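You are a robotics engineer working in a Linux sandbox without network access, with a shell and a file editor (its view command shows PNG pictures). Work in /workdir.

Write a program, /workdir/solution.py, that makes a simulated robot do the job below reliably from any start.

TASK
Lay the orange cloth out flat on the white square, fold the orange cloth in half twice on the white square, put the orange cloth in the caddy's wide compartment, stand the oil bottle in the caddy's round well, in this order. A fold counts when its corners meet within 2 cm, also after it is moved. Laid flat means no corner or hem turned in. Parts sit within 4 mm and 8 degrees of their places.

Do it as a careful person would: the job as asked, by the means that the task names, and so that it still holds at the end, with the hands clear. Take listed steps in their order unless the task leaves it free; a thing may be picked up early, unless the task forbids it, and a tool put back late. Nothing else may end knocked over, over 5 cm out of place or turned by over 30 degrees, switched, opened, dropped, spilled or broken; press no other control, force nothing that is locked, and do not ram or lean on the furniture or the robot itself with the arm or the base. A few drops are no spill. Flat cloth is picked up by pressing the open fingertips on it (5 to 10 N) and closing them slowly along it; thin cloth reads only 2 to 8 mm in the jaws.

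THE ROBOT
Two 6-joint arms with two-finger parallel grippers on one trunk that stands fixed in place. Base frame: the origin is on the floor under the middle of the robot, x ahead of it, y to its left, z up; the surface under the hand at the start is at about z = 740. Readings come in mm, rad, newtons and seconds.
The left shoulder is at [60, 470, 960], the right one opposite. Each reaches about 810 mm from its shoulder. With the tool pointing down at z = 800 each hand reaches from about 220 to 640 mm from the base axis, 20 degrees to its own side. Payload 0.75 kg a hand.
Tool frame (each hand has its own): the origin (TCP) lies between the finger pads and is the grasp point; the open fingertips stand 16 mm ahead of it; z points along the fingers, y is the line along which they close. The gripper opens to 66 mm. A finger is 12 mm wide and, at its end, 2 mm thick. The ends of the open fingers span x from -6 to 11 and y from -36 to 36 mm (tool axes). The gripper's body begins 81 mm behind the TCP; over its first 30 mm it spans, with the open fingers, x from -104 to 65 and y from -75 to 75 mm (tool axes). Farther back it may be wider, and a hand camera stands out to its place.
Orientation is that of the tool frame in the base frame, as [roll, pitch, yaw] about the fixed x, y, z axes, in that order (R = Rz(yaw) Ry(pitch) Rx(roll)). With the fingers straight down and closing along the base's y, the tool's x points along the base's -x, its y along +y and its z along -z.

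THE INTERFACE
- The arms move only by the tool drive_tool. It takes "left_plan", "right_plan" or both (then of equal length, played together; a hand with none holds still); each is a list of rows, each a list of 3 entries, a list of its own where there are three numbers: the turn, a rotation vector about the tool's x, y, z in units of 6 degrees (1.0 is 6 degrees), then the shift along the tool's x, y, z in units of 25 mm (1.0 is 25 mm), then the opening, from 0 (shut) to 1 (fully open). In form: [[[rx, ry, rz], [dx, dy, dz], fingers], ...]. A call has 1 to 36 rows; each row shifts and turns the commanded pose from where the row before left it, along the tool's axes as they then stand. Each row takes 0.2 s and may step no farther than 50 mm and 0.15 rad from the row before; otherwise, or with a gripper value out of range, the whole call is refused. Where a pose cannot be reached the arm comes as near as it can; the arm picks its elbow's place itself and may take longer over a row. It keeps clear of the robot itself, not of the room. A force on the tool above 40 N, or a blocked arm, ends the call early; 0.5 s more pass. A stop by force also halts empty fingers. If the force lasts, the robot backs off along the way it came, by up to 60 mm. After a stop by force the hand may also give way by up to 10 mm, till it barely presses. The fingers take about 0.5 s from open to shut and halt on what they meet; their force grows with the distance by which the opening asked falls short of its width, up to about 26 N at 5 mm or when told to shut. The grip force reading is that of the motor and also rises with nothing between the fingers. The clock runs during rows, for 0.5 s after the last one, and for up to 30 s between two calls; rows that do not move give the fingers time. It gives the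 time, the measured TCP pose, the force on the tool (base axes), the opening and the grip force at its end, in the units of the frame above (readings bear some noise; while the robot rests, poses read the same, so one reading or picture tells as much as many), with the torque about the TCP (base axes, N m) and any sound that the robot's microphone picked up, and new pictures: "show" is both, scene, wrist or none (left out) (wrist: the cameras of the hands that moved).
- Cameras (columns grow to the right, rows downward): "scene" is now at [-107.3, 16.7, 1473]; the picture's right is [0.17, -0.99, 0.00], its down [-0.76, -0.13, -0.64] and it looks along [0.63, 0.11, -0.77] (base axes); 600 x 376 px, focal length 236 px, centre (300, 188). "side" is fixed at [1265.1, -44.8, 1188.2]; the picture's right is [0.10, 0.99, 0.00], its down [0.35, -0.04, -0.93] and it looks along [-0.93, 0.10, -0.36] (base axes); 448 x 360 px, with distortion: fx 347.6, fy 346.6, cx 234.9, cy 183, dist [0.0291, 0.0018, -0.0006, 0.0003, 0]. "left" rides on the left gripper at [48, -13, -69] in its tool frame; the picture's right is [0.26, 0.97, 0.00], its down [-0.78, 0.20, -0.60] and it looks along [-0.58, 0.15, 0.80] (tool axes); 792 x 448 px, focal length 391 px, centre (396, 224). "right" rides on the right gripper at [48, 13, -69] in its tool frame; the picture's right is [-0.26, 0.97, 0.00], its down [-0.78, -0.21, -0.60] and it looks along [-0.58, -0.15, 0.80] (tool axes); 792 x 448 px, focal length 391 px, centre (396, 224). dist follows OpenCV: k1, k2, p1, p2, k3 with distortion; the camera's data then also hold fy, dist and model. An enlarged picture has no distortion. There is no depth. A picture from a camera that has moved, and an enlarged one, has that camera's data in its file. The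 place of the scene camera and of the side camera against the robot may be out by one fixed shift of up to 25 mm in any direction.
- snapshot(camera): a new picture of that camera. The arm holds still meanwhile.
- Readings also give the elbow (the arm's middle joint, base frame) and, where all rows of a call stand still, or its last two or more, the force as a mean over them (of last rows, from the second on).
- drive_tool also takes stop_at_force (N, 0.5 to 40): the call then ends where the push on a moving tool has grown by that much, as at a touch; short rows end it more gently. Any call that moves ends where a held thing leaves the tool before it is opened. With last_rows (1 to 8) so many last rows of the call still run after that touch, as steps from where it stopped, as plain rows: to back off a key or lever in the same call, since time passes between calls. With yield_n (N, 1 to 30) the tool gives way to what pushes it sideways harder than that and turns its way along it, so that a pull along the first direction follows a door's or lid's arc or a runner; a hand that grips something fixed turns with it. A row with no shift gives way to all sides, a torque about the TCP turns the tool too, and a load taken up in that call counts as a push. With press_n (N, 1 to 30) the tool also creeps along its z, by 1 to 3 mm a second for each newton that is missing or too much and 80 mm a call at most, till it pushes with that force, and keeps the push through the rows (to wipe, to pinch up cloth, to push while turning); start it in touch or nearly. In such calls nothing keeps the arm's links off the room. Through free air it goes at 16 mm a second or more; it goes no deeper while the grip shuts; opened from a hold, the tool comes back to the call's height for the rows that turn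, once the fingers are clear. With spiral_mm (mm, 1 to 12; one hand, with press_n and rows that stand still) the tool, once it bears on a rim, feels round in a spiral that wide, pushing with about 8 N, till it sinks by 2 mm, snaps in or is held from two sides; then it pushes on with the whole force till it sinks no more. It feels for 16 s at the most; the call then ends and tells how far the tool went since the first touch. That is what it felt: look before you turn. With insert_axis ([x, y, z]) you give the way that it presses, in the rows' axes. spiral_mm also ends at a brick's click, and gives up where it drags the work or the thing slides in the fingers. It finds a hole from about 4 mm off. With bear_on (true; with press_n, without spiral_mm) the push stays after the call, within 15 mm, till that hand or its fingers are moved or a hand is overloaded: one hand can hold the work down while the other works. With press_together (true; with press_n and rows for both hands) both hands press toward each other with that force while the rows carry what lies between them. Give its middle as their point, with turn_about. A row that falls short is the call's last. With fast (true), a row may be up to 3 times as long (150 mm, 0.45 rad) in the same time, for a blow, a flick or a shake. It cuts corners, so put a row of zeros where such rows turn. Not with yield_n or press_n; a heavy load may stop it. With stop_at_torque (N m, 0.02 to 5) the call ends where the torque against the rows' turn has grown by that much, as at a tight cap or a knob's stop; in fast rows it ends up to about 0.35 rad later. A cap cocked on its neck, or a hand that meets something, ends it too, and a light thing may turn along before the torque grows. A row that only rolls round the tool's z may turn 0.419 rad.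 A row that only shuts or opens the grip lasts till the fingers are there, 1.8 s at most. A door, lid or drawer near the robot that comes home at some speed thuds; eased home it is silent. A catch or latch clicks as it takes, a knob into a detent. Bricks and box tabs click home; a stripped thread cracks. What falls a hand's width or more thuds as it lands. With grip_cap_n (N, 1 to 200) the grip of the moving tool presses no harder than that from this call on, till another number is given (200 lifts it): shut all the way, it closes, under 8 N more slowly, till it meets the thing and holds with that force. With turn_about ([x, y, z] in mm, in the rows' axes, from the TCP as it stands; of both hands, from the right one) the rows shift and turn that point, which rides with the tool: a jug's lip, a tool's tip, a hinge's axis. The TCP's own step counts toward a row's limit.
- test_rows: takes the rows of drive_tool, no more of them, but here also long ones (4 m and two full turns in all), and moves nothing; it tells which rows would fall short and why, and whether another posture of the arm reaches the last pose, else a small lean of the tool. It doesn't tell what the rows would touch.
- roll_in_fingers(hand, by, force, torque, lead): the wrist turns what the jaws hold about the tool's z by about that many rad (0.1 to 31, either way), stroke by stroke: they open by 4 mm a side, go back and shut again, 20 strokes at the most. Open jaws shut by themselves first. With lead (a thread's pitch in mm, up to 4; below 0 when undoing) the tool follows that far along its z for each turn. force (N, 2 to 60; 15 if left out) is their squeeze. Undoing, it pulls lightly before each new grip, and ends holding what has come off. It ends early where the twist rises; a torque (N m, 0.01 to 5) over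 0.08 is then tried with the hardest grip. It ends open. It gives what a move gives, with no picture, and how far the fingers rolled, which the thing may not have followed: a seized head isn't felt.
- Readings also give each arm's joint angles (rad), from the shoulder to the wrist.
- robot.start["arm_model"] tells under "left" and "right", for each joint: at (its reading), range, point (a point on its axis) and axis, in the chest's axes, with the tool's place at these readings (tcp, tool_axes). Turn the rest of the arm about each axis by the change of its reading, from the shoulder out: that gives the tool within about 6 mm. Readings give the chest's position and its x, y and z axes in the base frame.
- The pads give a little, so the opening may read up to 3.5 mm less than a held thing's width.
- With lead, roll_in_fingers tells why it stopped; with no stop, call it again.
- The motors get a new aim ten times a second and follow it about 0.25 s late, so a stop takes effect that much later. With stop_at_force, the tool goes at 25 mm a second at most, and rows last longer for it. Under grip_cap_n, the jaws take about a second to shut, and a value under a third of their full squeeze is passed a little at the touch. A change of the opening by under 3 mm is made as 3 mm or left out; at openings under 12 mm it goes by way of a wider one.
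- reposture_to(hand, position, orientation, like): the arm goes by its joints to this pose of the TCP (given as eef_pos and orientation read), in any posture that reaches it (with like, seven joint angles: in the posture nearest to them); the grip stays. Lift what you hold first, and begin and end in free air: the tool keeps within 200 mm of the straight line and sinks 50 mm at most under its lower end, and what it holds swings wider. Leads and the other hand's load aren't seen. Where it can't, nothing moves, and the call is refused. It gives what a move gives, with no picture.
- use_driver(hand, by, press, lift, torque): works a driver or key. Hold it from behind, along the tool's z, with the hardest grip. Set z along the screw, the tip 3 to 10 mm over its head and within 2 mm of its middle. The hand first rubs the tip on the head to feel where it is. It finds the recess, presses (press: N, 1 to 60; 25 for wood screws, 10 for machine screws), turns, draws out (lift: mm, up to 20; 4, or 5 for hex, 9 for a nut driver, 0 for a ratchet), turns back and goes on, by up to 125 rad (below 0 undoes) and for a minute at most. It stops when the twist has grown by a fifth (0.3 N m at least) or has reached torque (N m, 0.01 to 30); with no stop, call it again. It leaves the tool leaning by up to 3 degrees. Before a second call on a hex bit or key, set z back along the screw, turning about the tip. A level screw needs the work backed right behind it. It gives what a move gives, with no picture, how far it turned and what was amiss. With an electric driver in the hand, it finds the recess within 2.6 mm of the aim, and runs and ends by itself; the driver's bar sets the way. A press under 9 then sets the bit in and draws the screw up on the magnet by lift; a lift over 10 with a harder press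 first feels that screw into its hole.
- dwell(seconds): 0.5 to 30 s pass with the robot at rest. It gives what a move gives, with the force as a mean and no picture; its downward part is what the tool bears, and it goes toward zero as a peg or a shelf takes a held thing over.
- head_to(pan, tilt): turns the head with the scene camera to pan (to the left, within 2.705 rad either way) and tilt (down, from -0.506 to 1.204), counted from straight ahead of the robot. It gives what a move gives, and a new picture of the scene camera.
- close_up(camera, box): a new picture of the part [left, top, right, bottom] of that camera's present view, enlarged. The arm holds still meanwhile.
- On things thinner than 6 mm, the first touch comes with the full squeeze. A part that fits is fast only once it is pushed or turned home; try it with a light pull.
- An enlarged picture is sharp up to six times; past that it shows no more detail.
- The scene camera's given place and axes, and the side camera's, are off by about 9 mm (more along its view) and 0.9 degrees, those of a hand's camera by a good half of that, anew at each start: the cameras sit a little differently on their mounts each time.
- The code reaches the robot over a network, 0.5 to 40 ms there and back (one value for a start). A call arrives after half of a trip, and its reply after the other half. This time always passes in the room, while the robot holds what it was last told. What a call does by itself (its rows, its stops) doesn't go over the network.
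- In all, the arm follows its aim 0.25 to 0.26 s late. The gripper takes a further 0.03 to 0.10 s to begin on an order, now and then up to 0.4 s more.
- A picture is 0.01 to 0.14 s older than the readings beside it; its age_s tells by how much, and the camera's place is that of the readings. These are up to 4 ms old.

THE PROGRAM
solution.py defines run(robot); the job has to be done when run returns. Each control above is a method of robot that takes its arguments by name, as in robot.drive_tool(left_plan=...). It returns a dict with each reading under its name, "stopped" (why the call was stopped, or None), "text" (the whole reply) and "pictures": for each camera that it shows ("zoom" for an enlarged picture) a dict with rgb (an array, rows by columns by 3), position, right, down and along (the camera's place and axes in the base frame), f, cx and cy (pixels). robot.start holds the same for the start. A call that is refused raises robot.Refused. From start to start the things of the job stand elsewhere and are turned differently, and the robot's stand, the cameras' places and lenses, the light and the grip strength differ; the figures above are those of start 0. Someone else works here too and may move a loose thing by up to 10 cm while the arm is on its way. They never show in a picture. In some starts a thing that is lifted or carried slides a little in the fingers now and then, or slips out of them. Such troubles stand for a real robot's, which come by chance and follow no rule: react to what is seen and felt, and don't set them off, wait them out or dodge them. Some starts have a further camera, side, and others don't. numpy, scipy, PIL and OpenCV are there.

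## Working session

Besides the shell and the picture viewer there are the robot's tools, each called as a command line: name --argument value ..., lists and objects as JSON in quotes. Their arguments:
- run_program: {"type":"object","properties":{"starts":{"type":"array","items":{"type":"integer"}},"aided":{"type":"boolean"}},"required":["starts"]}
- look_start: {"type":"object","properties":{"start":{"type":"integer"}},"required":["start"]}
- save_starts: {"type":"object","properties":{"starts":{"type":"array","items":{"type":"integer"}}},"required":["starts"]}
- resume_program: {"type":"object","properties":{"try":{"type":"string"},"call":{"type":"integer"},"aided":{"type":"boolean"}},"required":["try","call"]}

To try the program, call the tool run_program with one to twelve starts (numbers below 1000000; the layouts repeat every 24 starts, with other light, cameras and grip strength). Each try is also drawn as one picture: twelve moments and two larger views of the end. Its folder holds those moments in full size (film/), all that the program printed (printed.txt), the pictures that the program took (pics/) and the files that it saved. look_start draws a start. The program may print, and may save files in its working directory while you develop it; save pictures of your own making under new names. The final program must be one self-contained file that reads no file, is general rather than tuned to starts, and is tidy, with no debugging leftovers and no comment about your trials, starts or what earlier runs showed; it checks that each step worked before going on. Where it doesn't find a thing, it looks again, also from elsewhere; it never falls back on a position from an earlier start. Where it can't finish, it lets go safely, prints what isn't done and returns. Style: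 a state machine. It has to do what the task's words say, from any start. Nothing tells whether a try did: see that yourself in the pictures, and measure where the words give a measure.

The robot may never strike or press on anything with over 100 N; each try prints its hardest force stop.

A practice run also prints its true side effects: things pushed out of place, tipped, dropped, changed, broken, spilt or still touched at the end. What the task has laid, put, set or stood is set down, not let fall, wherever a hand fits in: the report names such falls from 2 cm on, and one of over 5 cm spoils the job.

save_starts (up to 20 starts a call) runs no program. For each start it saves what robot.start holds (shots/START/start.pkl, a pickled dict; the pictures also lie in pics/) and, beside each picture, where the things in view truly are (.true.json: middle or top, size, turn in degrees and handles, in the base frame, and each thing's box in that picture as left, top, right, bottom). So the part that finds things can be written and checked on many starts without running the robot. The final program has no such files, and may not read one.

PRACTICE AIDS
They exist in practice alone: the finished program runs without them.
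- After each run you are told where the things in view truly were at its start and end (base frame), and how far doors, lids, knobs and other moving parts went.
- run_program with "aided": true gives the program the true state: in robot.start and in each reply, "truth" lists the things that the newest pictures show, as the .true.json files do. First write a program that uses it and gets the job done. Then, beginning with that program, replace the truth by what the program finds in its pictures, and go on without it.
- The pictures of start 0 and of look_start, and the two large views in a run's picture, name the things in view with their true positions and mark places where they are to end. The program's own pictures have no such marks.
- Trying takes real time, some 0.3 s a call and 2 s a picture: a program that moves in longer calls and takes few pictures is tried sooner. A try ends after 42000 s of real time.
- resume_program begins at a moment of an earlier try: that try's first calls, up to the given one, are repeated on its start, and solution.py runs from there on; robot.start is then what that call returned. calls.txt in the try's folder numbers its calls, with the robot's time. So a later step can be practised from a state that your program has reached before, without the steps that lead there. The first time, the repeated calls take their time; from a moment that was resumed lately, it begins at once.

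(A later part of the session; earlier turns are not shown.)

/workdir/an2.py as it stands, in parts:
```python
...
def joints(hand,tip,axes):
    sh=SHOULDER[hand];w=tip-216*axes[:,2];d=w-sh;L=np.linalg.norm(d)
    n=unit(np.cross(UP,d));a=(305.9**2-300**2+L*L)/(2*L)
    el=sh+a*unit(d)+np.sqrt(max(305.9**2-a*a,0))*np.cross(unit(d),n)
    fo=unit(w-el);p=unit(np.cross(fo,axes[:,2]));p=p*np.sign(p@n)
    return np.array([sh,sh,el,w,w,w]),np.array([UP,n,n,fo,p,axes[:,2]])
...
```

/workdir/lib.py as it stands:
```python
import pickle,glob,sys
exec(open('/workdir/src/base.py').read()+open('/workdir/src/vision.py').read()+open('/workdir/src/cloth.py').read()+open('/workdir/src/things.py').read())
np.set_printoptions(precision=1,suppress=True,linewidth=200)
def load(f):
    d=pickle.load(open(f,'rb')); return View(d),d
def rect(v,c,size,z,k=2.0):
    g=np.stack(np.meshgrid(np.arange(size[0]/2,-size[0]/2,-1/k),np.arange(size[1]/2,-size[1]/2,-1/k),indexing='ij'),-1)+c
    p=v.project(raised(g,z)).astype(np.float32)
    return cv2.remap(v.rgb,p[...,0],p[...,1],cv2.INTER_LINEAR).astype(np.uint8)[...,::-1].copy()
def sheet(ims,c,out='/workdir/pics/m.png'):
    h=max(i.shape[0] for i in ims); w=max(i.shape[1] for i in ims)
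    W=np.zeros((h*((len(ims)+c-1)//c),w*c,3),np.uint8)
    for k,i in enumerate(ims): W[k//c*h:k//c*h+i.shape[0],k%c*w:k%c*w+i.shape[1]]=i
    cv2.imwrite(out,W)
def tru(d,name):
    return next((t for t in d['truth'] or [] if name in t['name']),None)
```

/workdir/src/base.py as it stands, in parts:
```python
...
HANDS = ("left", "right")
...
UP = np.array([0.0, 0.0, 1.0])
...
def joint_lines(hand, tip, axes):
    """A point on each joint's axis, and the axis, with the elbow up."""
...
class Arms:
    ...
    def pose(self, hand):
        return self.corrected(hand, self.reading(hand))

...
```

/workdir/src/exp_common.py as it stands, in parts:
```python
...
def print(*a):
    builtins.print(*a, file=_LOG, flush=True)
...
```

View /workdir/pics/m.png

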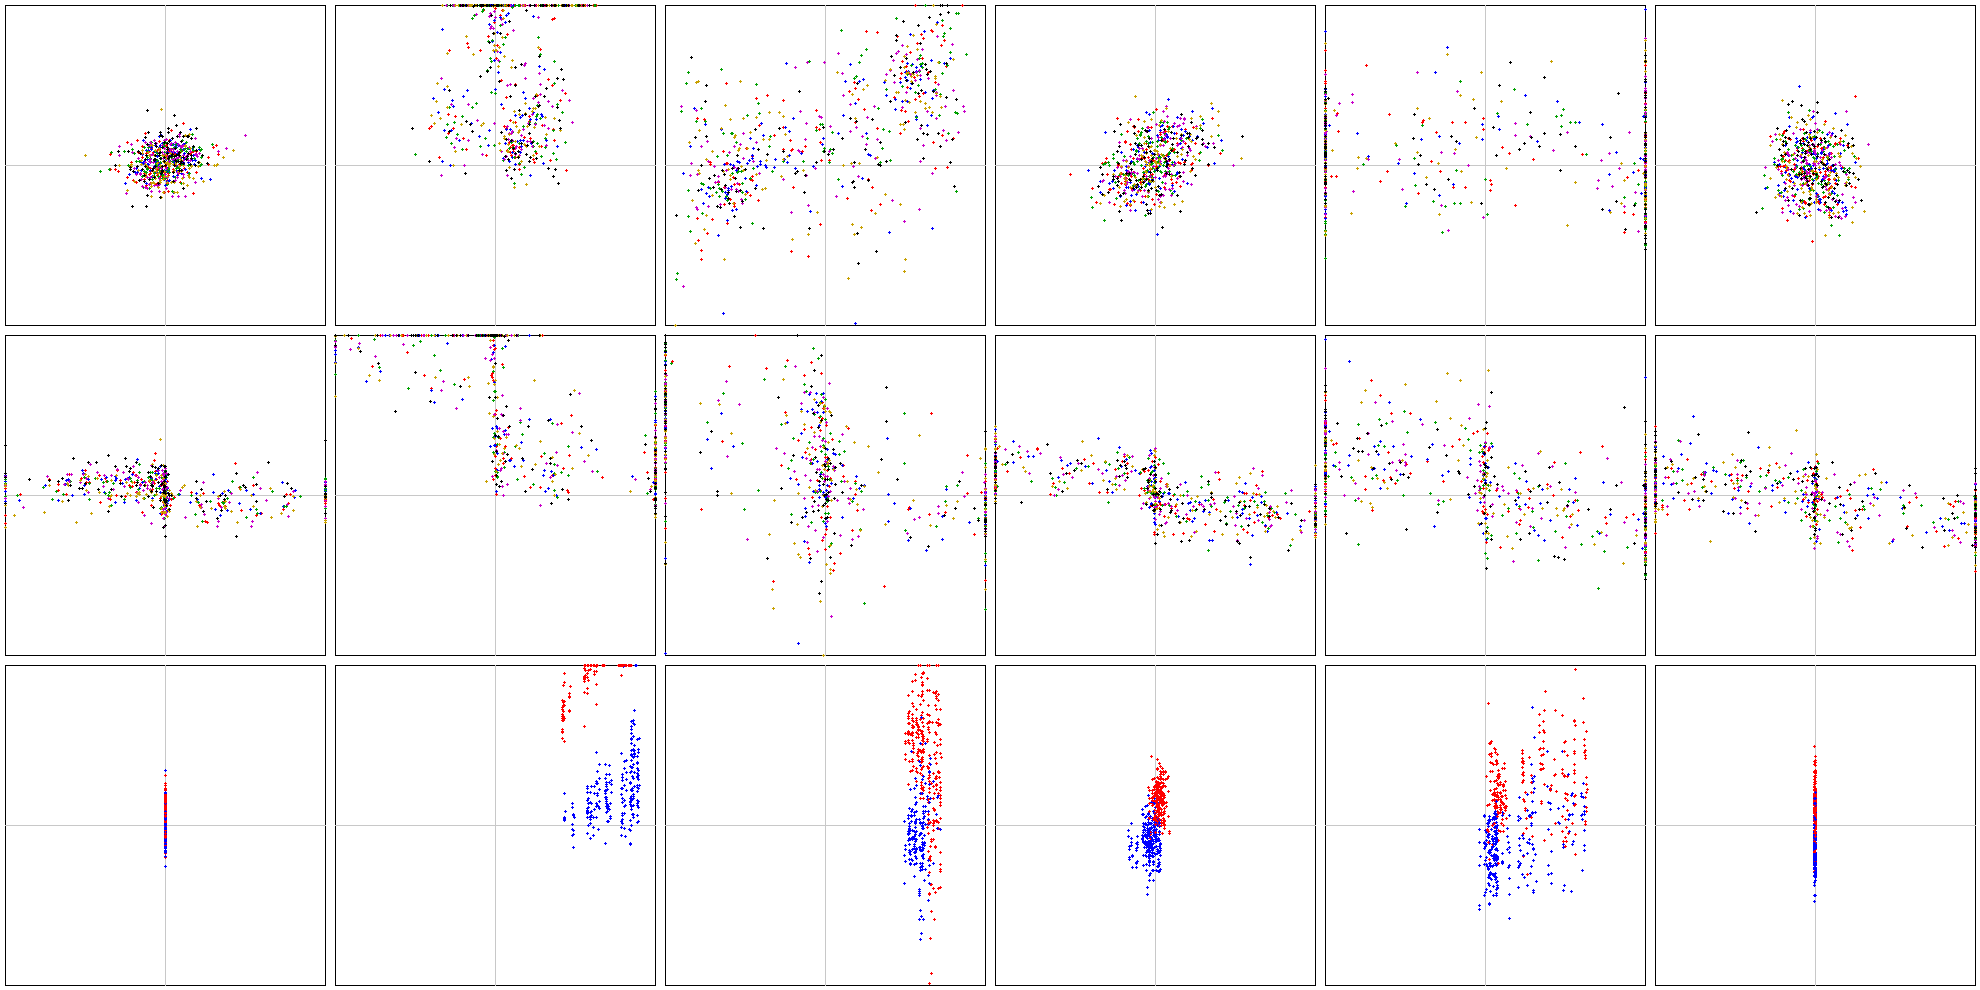

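```bash
cd /workdir; cat > an12.py <<'E'
from lib import *
np.set_printoptions(precision=4)
def jac(hand,pose):
    P,Ax=joint_lines(hand,*pose)
    return np.array([np.r_[np.cross(a,pose[0]-p),a] for p,a in zip(P,Ax)]).T
def twist(a,b): return np.r_[a[0]-b[0],Rotation.from_matrix(a[1]@b[1].T).as_rotvec()]
Wt=np.diag([1,1,1,200,200,200.]); ALL=[]
for n,s in enumerate((0,2,10,13,21,11)):
    L=pickle.load(open(f'runs/013_start{s}/joints.pkl','rb'))
    for h in HANDS:
        state=np.zeros(6); prev=None; X=[];Y=[]
        for b in L:
            for p in b['tracks'][h]:
                if prev is not None:
                    dq=np.linalg.solve(jac(h,((p[0]+prev[0])/2,p[1])),twist(p,prev))
                    state=np.clip(state+dq/np.array([.002,.014,.01,.005,.005,.004]),-1,1)
                prev=p
            J=jac(h,b[h]['read']); P,Ax=joint_lines(h,*b[h]['read']); com=b[h]['read'][0]-120*b[h]['read'][1][:,2]
            load=np.array([ax@np.cross(com-p,-UP) for p,ax in zip(P,Ax)])/500
            F=np.hstack([J*state,(J*load)[:,[1,2,4]],(J*load*state)[:,[1]],np.eye(6)[:,:3]])
            X.append(Wt@F); Y.append(Wt@twist(b[h]['read'],b[h]['sent']))
        X=np.vstack(X[1:]);Y=np.concatenate(Y[1:]); ALL.append((X,Y))
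        x=np.linalg.lstsq(X,Y,rcond=None)[0]
        print(s,h[0],'raw',Y.reshape(-1,6).std(0).round(1),'res',(Y-X@x).reshape(-1,6).std(0).round(1),x[:10]*1000//1,x[10:].round(1))
X=np.vstack([a for a,b in ALL]);Y=np.concatenate([b for a,b in ALL]); x=np.linalg.lstsq(X,Y,rcond=None)[0]
print('all res',(Y-X@x).reshape(-1,6).std(0).round(1),x[:10]*1000//1,x[10:].round(1))
for a,b in ALL: print((b-a@x).reshape(-1,6).mean(0).round(1),(b-a@x).reshape(-1,6).std(0).round(1))
E
python3 an12.py
```

```text
0 l raw [2.4 1.5 7.9 1.  2.4 0.8] res [1.  1.2 1.7 0.4 0.8 0.5] [ -2. -10.  -7.  -4.  -3.  -4.  16.  17.   7.  -3.] [ 0.6  0.2 -0.5]
0 r raw [2.2 1.4 7.9 1.1 2.6 0.7] res [0.9 1.  1.7 0.5 0.8 0.5] [ -2.  -1.  -6.  -3.  -3.  -3.  21.  11. -22. -13.] [-0.   0.3  0.3]
2 l raw [2.2 1.3 9.1 1.1 2.7 0.8] res [1.  0.9 1.4 0.4 0.8 0.5] [ -2.  -4.  -5.  -5.  -3.  -4.  20.  10.  19. -10.] [0.  0.6 0.5]
2 r raw [2.4 1.5 7.7 1.1 2.2 0.9] res [1.2 0.9 1.7 0.5 0.9 0.6] [ -2.   1.  -6.  -4.  -3.  -4.  20.  13. -68. -15.] [-0.2  0.7  0.6]
10 l raw [2.3 1.4 8.8 1.  2.3 0.9] res [1.  1.1 1.2 0.4 0.8 0.5] [ -2.  -4.  -7.  -4.  -3.  -5.  19.  12.  -9. -10.] [0.1 0.6 0.1]
10 r raw [2.2 1.4 7.9 1.2 2.4 0.7] res [1.1 0.9 1.7 0.6 0.7 0.5] [ -2.  -4.  -8.  -3.  -4.  -3.  21.  11. -30. -11.] [-0.2  0.5 -0.4]
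13 l raw [2.3 1.6 9.  1.1 2.5 0.8] res [1.  0.9 1.3 0.5 0.8 0.5] [ -3.  -1.  -7.  -5.  -3.  -3.  18.  15.  26. -13.] [ 0.5  0.2 -0.1]
13 r raw [2.  1.5 8.2 1.1 2.4 0.8] res [0.8 1.  1.8 0.5 0.8 0.6] [ -2.  -1.  -6.  -3.  -4.  -3.  21.  12.  -8. -13.] [-0.1  0.5  0.5]
21 l raw [2.2 1.3 8.5 1.  2.6 0.9] res [1.1 1.1 1.9 0.6 0.8 0.6] [-2. -9. -5. -5. -3. -4. 20. 11. -2. -5.] [-0.1  0.1  0.1]
21 r raw [2.5 1.2 8.2 1.3 2.6 0.8] res [1.1 0.9 1.4 0.5 0.6 0.6] [ -2.  -2.  -7.  -2.  -4.  -3.  21.  13. -31. -13.] [0.5 0.1 0.6]
11 l raw [2.5 1.3 8.9 1.  2.7 0.8] res [1.2 1.  1.4 0.5 0.7 0.5] [-2. -7. -6. -4. -4. -4. 21. 12. 10. -7.] [0.  0.9 0.6]
11 r raw [2.2 2.2 8.1 1.1 2.4 0.8] res [0.9 1.6 2.2 0.6 0.9 0.5] [ -2.   1.  -8.  -3.  -4.  -3.  18.  16. -36. -16.] [ 0.5  1.  -0.3]
all res [1.1 1.1 1.8 0.6 0.8 0.6] [ -2.  -4.  -6.  -4.  -3.  -4.  20.  12. -13. -10.] [0.1 0.5 0.2]
[-0.2 -0.1  0.3  0.3  0.1  0.3] [1.  1.2 2.1 0.4 0.8 0.5]
[ 0.1 -0.1  0.1 -0.   0.1  0.1] [0.8 1.  1.8 0.5 0.7 0.5]
[0.1 0.  0.4 0.4 0.1 0.3] [0.9 1.  1.5 0.5 0.9 0.5]
[ 0.   0.3  0.3  0.  -0.1  0.1] [1.1 0.9 1.9 0.6 0.8 0.7]
[ 0.1  0.1  0.5  0.3 -0.2  0.3] [1.1 1.1 1.2 0.4 0.8 0.5]
[-0.   0.  -0.9  0.1  0.1  0.1] [1.1 1.  1.7 0.6 0.7 0.5]
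[-0.  -0.1  0.3  0.4  0.1  0.4] [1.  1.  1.4 0.6 0.8 0.6]
[-0.2 -0.  -0.5 -0.1  0.2  0.1] [0.8 1.  1.9 0.5 0.8 0.6]
[-0.1 -0.5  0.2  0.3  0.   0.3] [1.1 1.2 2.1 0.6 0.8 0.6]
[ 0.4 -0.4 -0.3 -0.1 -0.1 -0. ] [1.1 1.  1.5 0.5 0.7 0.6]
[-0.2  0.4 -0.2  0.4  0.3  0.3] [1.1 1.  1.5 0.5 0.8 0.5]
[ 0.1  0.4 -0.3 -0.1  0.   0.1] [1.1 1.7 2.3 0.6 0.9 0.6]
```

```bash
cd /workdir; ls; wc -l src/*.py
```

```text
__pycache__
an1.py
an10.py
an11.py
an12.py
an2.py
an3.py
an4.py
an5.py
an6.py
an7.py
an8.py
an9.py
build.sh
lib.py
mont.py
ms.sh
pics
runs
shots
solution.py
src
start0
sur
t1.py
vz.py
  239 src/base.py
  125 src/cloth.py
   19 src/e1.py
   36 src/e2.py
   62 src/e3.py
   25 src/exp_common.py
  287 src/job.py
   63 src/r3.py
   85 src/r4.py
   47 src/r5.py
   31 src/r6.py
   72 src/r7.py
   24 src/r8.py
   79 src/things.py
  231 src/vision.py
 1425 total
```

```bash
cd /workdir; cat src/base.py; cat build.sh
```

```text
"""Lay a cloth flat, fold it twice, put it in a caddy and stand a bottle in the caddy's well.

Lengths are in mm and angles in rad, in the base frame. A pose is (tip, axes): the point between
the fingertips and the tool's axes as columns.
"""
import copy
import re

import cv2
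import numpy as np
from scipy import ndimage, optimize
from scipy.spatial.transform import Rotation

HANDS = ("left", "right")
SIDE = {"left": 1.0, "right": -1.0}
SHOULDER = {hand: np.array([60.0, 470.0 * SIDE[hand], 960.0]) for hand in HANDS}
UPPER_ARM, FOREARM, WRIST_TO_TIP, TCP_TO_TIP = 305.9, 300.0, 216.0, 16.0
WRIST_REACH = 586.0
LOWEST_ELBOW = (302.0, 47.0)
FULL_OPEN = 66.0
FINGER_CORNERS = np.array([[8.3, -33.8, 0.0], [8.3, 33.8, 0.0]])
STAND_FRONT, STAND_TOP = 208.0, 833.0
UP = np.array([0.0, 0.0, 1.0])

TABLE = 740.0
TABLE_FRONT, TABLE_RIGHT = 300.0, 550.0  # from the middle of the white square
SQUARE = 380.0
CLOTH = 300.0
CADDY_TOP, CADDY_FLOOR = TABLE + 40.0, TABLE + 6.0
COMPARTMENT = np.array([196.0, 190.0])
WELL, WELL_TO_COMPARTMENT = 41.5, 126.5
BOTTLE, BOTTLE_HEIGHT, CAP, CAP_HEIGHT = 40.0, 114.0, 23.5, 16.0


# ---------------------------------------------------------------- geometry

def norm(v):
    return float(np.linalg.norm(v))


def unit(v):
    return np.asarray(v, float) / (norm(v) + 1e-12)


def heading(angle):
    return np.array([np.cos(angle), np.sin(angle)])


def bearing(v):
    return float(np.arctan2(v[1], v[0]))


def wrapped(angle, period=2 * np.pi):
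    return (angle + period / 2) % period - period / 2


def cross2(a, b):
    return a[..., 0] * b[..., 1] - a[..., 1] * b[..., 0]


def turned(points, angle):
    c, s = np.cos(angle), np.sin(angle)
    return np.asarray(points, float) @ np.array([[c, s], [-s, c]])


def raised(points, z):
    points = np.asarray(points, float)[..., :2]
    return np.concatenate([points, np.full_like(points[..., :1], z)], -1)


def rectangle(middle, size, yaw=0.0):
    return middle[:2] + turned(np.array([[-0.5, -0.5], [0.5, -0.5], [0.5, 0.5], [-0.5, 0.5]]) * size, yaw)


def spin(vector):
    return cv2.Rodrigues(np.asarray(vector, float))[0]


def attitude(yaw=0.0, tilt=0.0):
    """Tool axes with the fingers down, leaning by tilt toward the heading yaw; the jaws close level."""
    return spin(UP * yaw) @ spin([0.0, -tilt, 0.0]) @ np.diag([-1.0, 1.0, -1.0])


# ---------------------------------------------------------------- the arms

def radial(hand, point):
    return bearing(np.asarray(point)[:2] - SHOULDER[hand][:2])


def extension(hand, tip, axes):
    """How far the arm is stretched; low poses count for more, since the elbow stays above the shoulder."""
    wrist = tip - WRIST_TO_TIP * axes[:, 2] - SHOULDER[hand]
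    from_elbow = np.hypot(max(norm(wrist[:2]) - LOWEST_ELBOW[0], 0.0), min(wrist[2] - LOWEST_ELBOW[1], 0.0))
    return max(norm(wrist), WRIST_REACH + from_elbow - (FOREARM - 8.0))


def joint_lines(hand, tip, axes):
    """A point on each joint's axis, and the axis, with the elbow up."""
    shoulder, wrist = SHOULDER[hand], tip - WRIST_TO_TIP * axes[:, 2]
    along, length = unit(wrist - shoulder), norm(wrist - shoulder)
    across = unit(np.cross(UP, along))
    foot = (UPPER_ARM ** 2 - FOREARM ** 2 + length ** 2) / (2 * length)
    elbow = shoulder + foot * along + np.sqrt(max(UPPER_ARM ** 2 - foot ** 2, 0.0)) * np.cross(along, across)
    forearm = unit(wrist - elbow)
    return ([shoulder, shoulder, elbow, wrist, wrist, wrist],
            [UP, across, across, forearm, unit(np.cross(forearm, axes[:, 2])), axes[:, 2]])


def wrist_bend(hand, tip, axes):
    """How far the tool is bent down from the forearm's line; at zero the wrist locks."""
    _, lines = joint_lines(hand, tip, axes)
    return float(np.arctan2(np.cross(lines[3], axes[:, 2]) @ lines[1], lines[3] @ axes[:, 2]))


def displaced(lines, offsets, tip, axes):
    """The pose after each joint has turned by its offset."""
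    for point, axis, angle in list(zip(*lines, offsets))[::-1]:
        turn = spin(axis * angle)
        tip, axes = point + turn @ (tip - point), turn @ axes
    return tip, axes


def within_reach(hand, tip, axes):
    """The axes, leant away from the shoulder or toward it just as far as the arm needs."""
    across = raised(heading(radial(hand, tip) + np.pi / 2), 0.0)
    for _ in range(180):
        if extension(hand, tip, axes) <= WRIST_REACH:
            break
        axes = spin(-0.01 * across) @ axes
    for _ in range(90):
        back = spin(0.01 * across) @ axes
        if wrist_bend(hand, tip, axes) >= 0.3 or extension(hand, tip, back) > WRIST_REACH:
            break
        axes = back
    return axes


def level_attitude(hand, tip, yaw, most_tilt=0.8):
    """The most upright (yaw, tilt) with level jaws, as near to yaw as the arm reaches; or None."""
    outward = radial(hand, tip)
    wanted = wrapped(yaw - outward, np.pi)
    for share in np.linspace(1.0, 0.0, 11):
        swing = wanted * share
        for tilt in np.arange(0.0, most_tilt + 0.01, 0.02):
            if extension(hand, tip, attitude(outward + swing, tilt)) <= WRIST_REACH - 3:
                if abs(np.sin(swing)) * np.sin(tilt) < 0.3:
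                    return outward + swing, tilt
                break
    return None


class Arms:
    """Drives both hands to true poses, allowing for the offsets of the joints."""

    def __init__(self, robot):
        self.robot = robot
        self.last = robot.start
        self.offsets = {hand: np.zeros(6) for hand in HANDS}
        self.sent = {hand: self.reading(hand) for hand in HANDS}
        self.opening = {hand: self.width(hand) if self.width(hand) > 12 else 0.0 for hand in HANDS}

    def reading(self, hand):
        axes = Rotation.from_euler("xyz", self.last[hand + "_orientation"]).as_matrix()
        return np.array(self.last[hand + "_eef_pos"]) + TCP_TO_TIP * axes[:, 2], axes

    def corrected(self, hand, pose, sign=1.0):
        return displaced(joint_lines(hand, *pose), sign * self.offsets[hand], *pose)

    def pose(self, hand):
        return self.corrected(hand, self.reading(hand))

    def aim(self, hand):
        return self.corrected(hand, self.sent[hand])

    def force(self, hand):
        return np.array(self.last.get(hand + "_mean force", self.last[hand + "_contact_force"]))

    def width(self, hand):
        return self.last[hand + "_grip_width"]

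    def rows(self, hand, track, stride=1.0):
        rows = []
        tip, axes = self.sent[hand]
        for true_tip, true_axes, opening in track:
            new_tip, new_axes = self.corrected(hand, (true_tip, true_axes), -1.0)
            shift = axes.T @ (new_tip - TCP_TO_TIP * new_axes[:, 2] - tip + TCP_TO_TIP * axes[:, 2])
            turn = Rotation.from_matrix(axes.T @ new_axes).as_rotvec()
            shift = shift * min(1.0, 49.5 * stride / (norm(shift) + 1e-9)) * (norm(shift) > 0.02)
            turn = turn * min(1.0, 0.148 * stride / (norm(turn) + 1e-9)) * (norm(turn) > 1e-4)
            rows.append([(np.degrees(turn) / 6).tolist(), (shift / 25).tolist(),
                         float(np.clip(opening / FULL_OPEN, 0, 1))])
            new_axes = axes @ spin(turn)
            tip, axes = tip + axes @ shift + TCP_TO_TIP * (new_axes[:, 2] - axes[:, 2]), new_axes
        return rows, (tip, axes)

    def play(self, tracks, **options):
        """Plays a (tip, axes, opening) for each row and hand. False if a force or the arm's reach cut it short."""
        stride = 3.0 if options.get("fast") else 1.0
        first = 0
        while first < len(next(iter(tracks.values()))):
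            plans = {hand: self.rows(hand, track[first:first + 36], stride) for hand, track in tracks.items()}
            self.last = self.robot.drive_tool(**{hand + "_plan": plans[hand][0] for hand in plans}, **options)
            cut = bool(self.last["stopped"]) or "out of reach" in self.last["text"]
            for hand, (rows, end) in plans.items():
                self.sent[hand] = self.reading(hand) if cut else end
                self.opening[hand] = rows[-1][2] * FULL_OPEN
            # Thin cloth that settles in the jaws reads like a slip; whether it is gone is checked by the caller.
            slip = re.search(r"row (\d+).*left the tool", self.last["stopped"] or "")
            if cut and not slip:
                return False
            first += int(slip.group(1)) if slip else 36
        return True

    def move(self, paths, speed=220.0, **options):
        """Moves hands together through equally many waypoints (tip, axes, opening); None keeps a value."""
        now = {hand: (*self.aim(hand), self.opening[hand]) for hand in paths}
        tracks = {hand: [] for hand in paths}
        turn_step = 0.4 if options.get("fast") else 0.135
        for points in zip(*paths.values()):
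            goals, turns, count = {}, {}, 1.0
            for hand, point in zip(paths, points):
                tip, axes, opening = (old if new is None else new
                                      for old, new in zip(now[hand], (*point, None, None)))
                goals[hand] = (tip, within_reach(hand, tip, axes), opening)
                turns[hand] = Rotation.from_matrix(now[hand][1].T @ goals[hand][1]).as_rotvec()
                count = max(count, norm(tip - now[hand][0]) / (0.2 * speed), norm(turns[hand]) / turn_step)
            for share in np.linspace(0, 1, int(np.ceil(count - 1e-6)) + 1)[1:]:
                for hand in paths:
                    tip = now[hand][0] + share * (goals[hand][0] - now[hand][0])
                    axes = within_reach(hand, tip, now[hand][1] @ spin(share * turns[hand]))
                    opening = goals[hand][2]
                    if opening > 12:
                        opening = max(12.0, now[hand][2] + share * (opening - now[hand][2]))
                    tracks[hand].append((tip, axes, opening))
            now = goals
        return self.play(tracks, **options)

    def rest(self, hands, rows=1, **options):
        return self.play({hand: [(*self.aim(hand), self.opening[hand])] * rows for hand in hands}, **options)
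#!/bin/sh
cd /workdir; cat src/base.py src/vision.py src/cloth.py src/things.py src/job.py src/exp_common.py src/e3.py "$@" > solution.py; python3 -m py_compile solution.py
```

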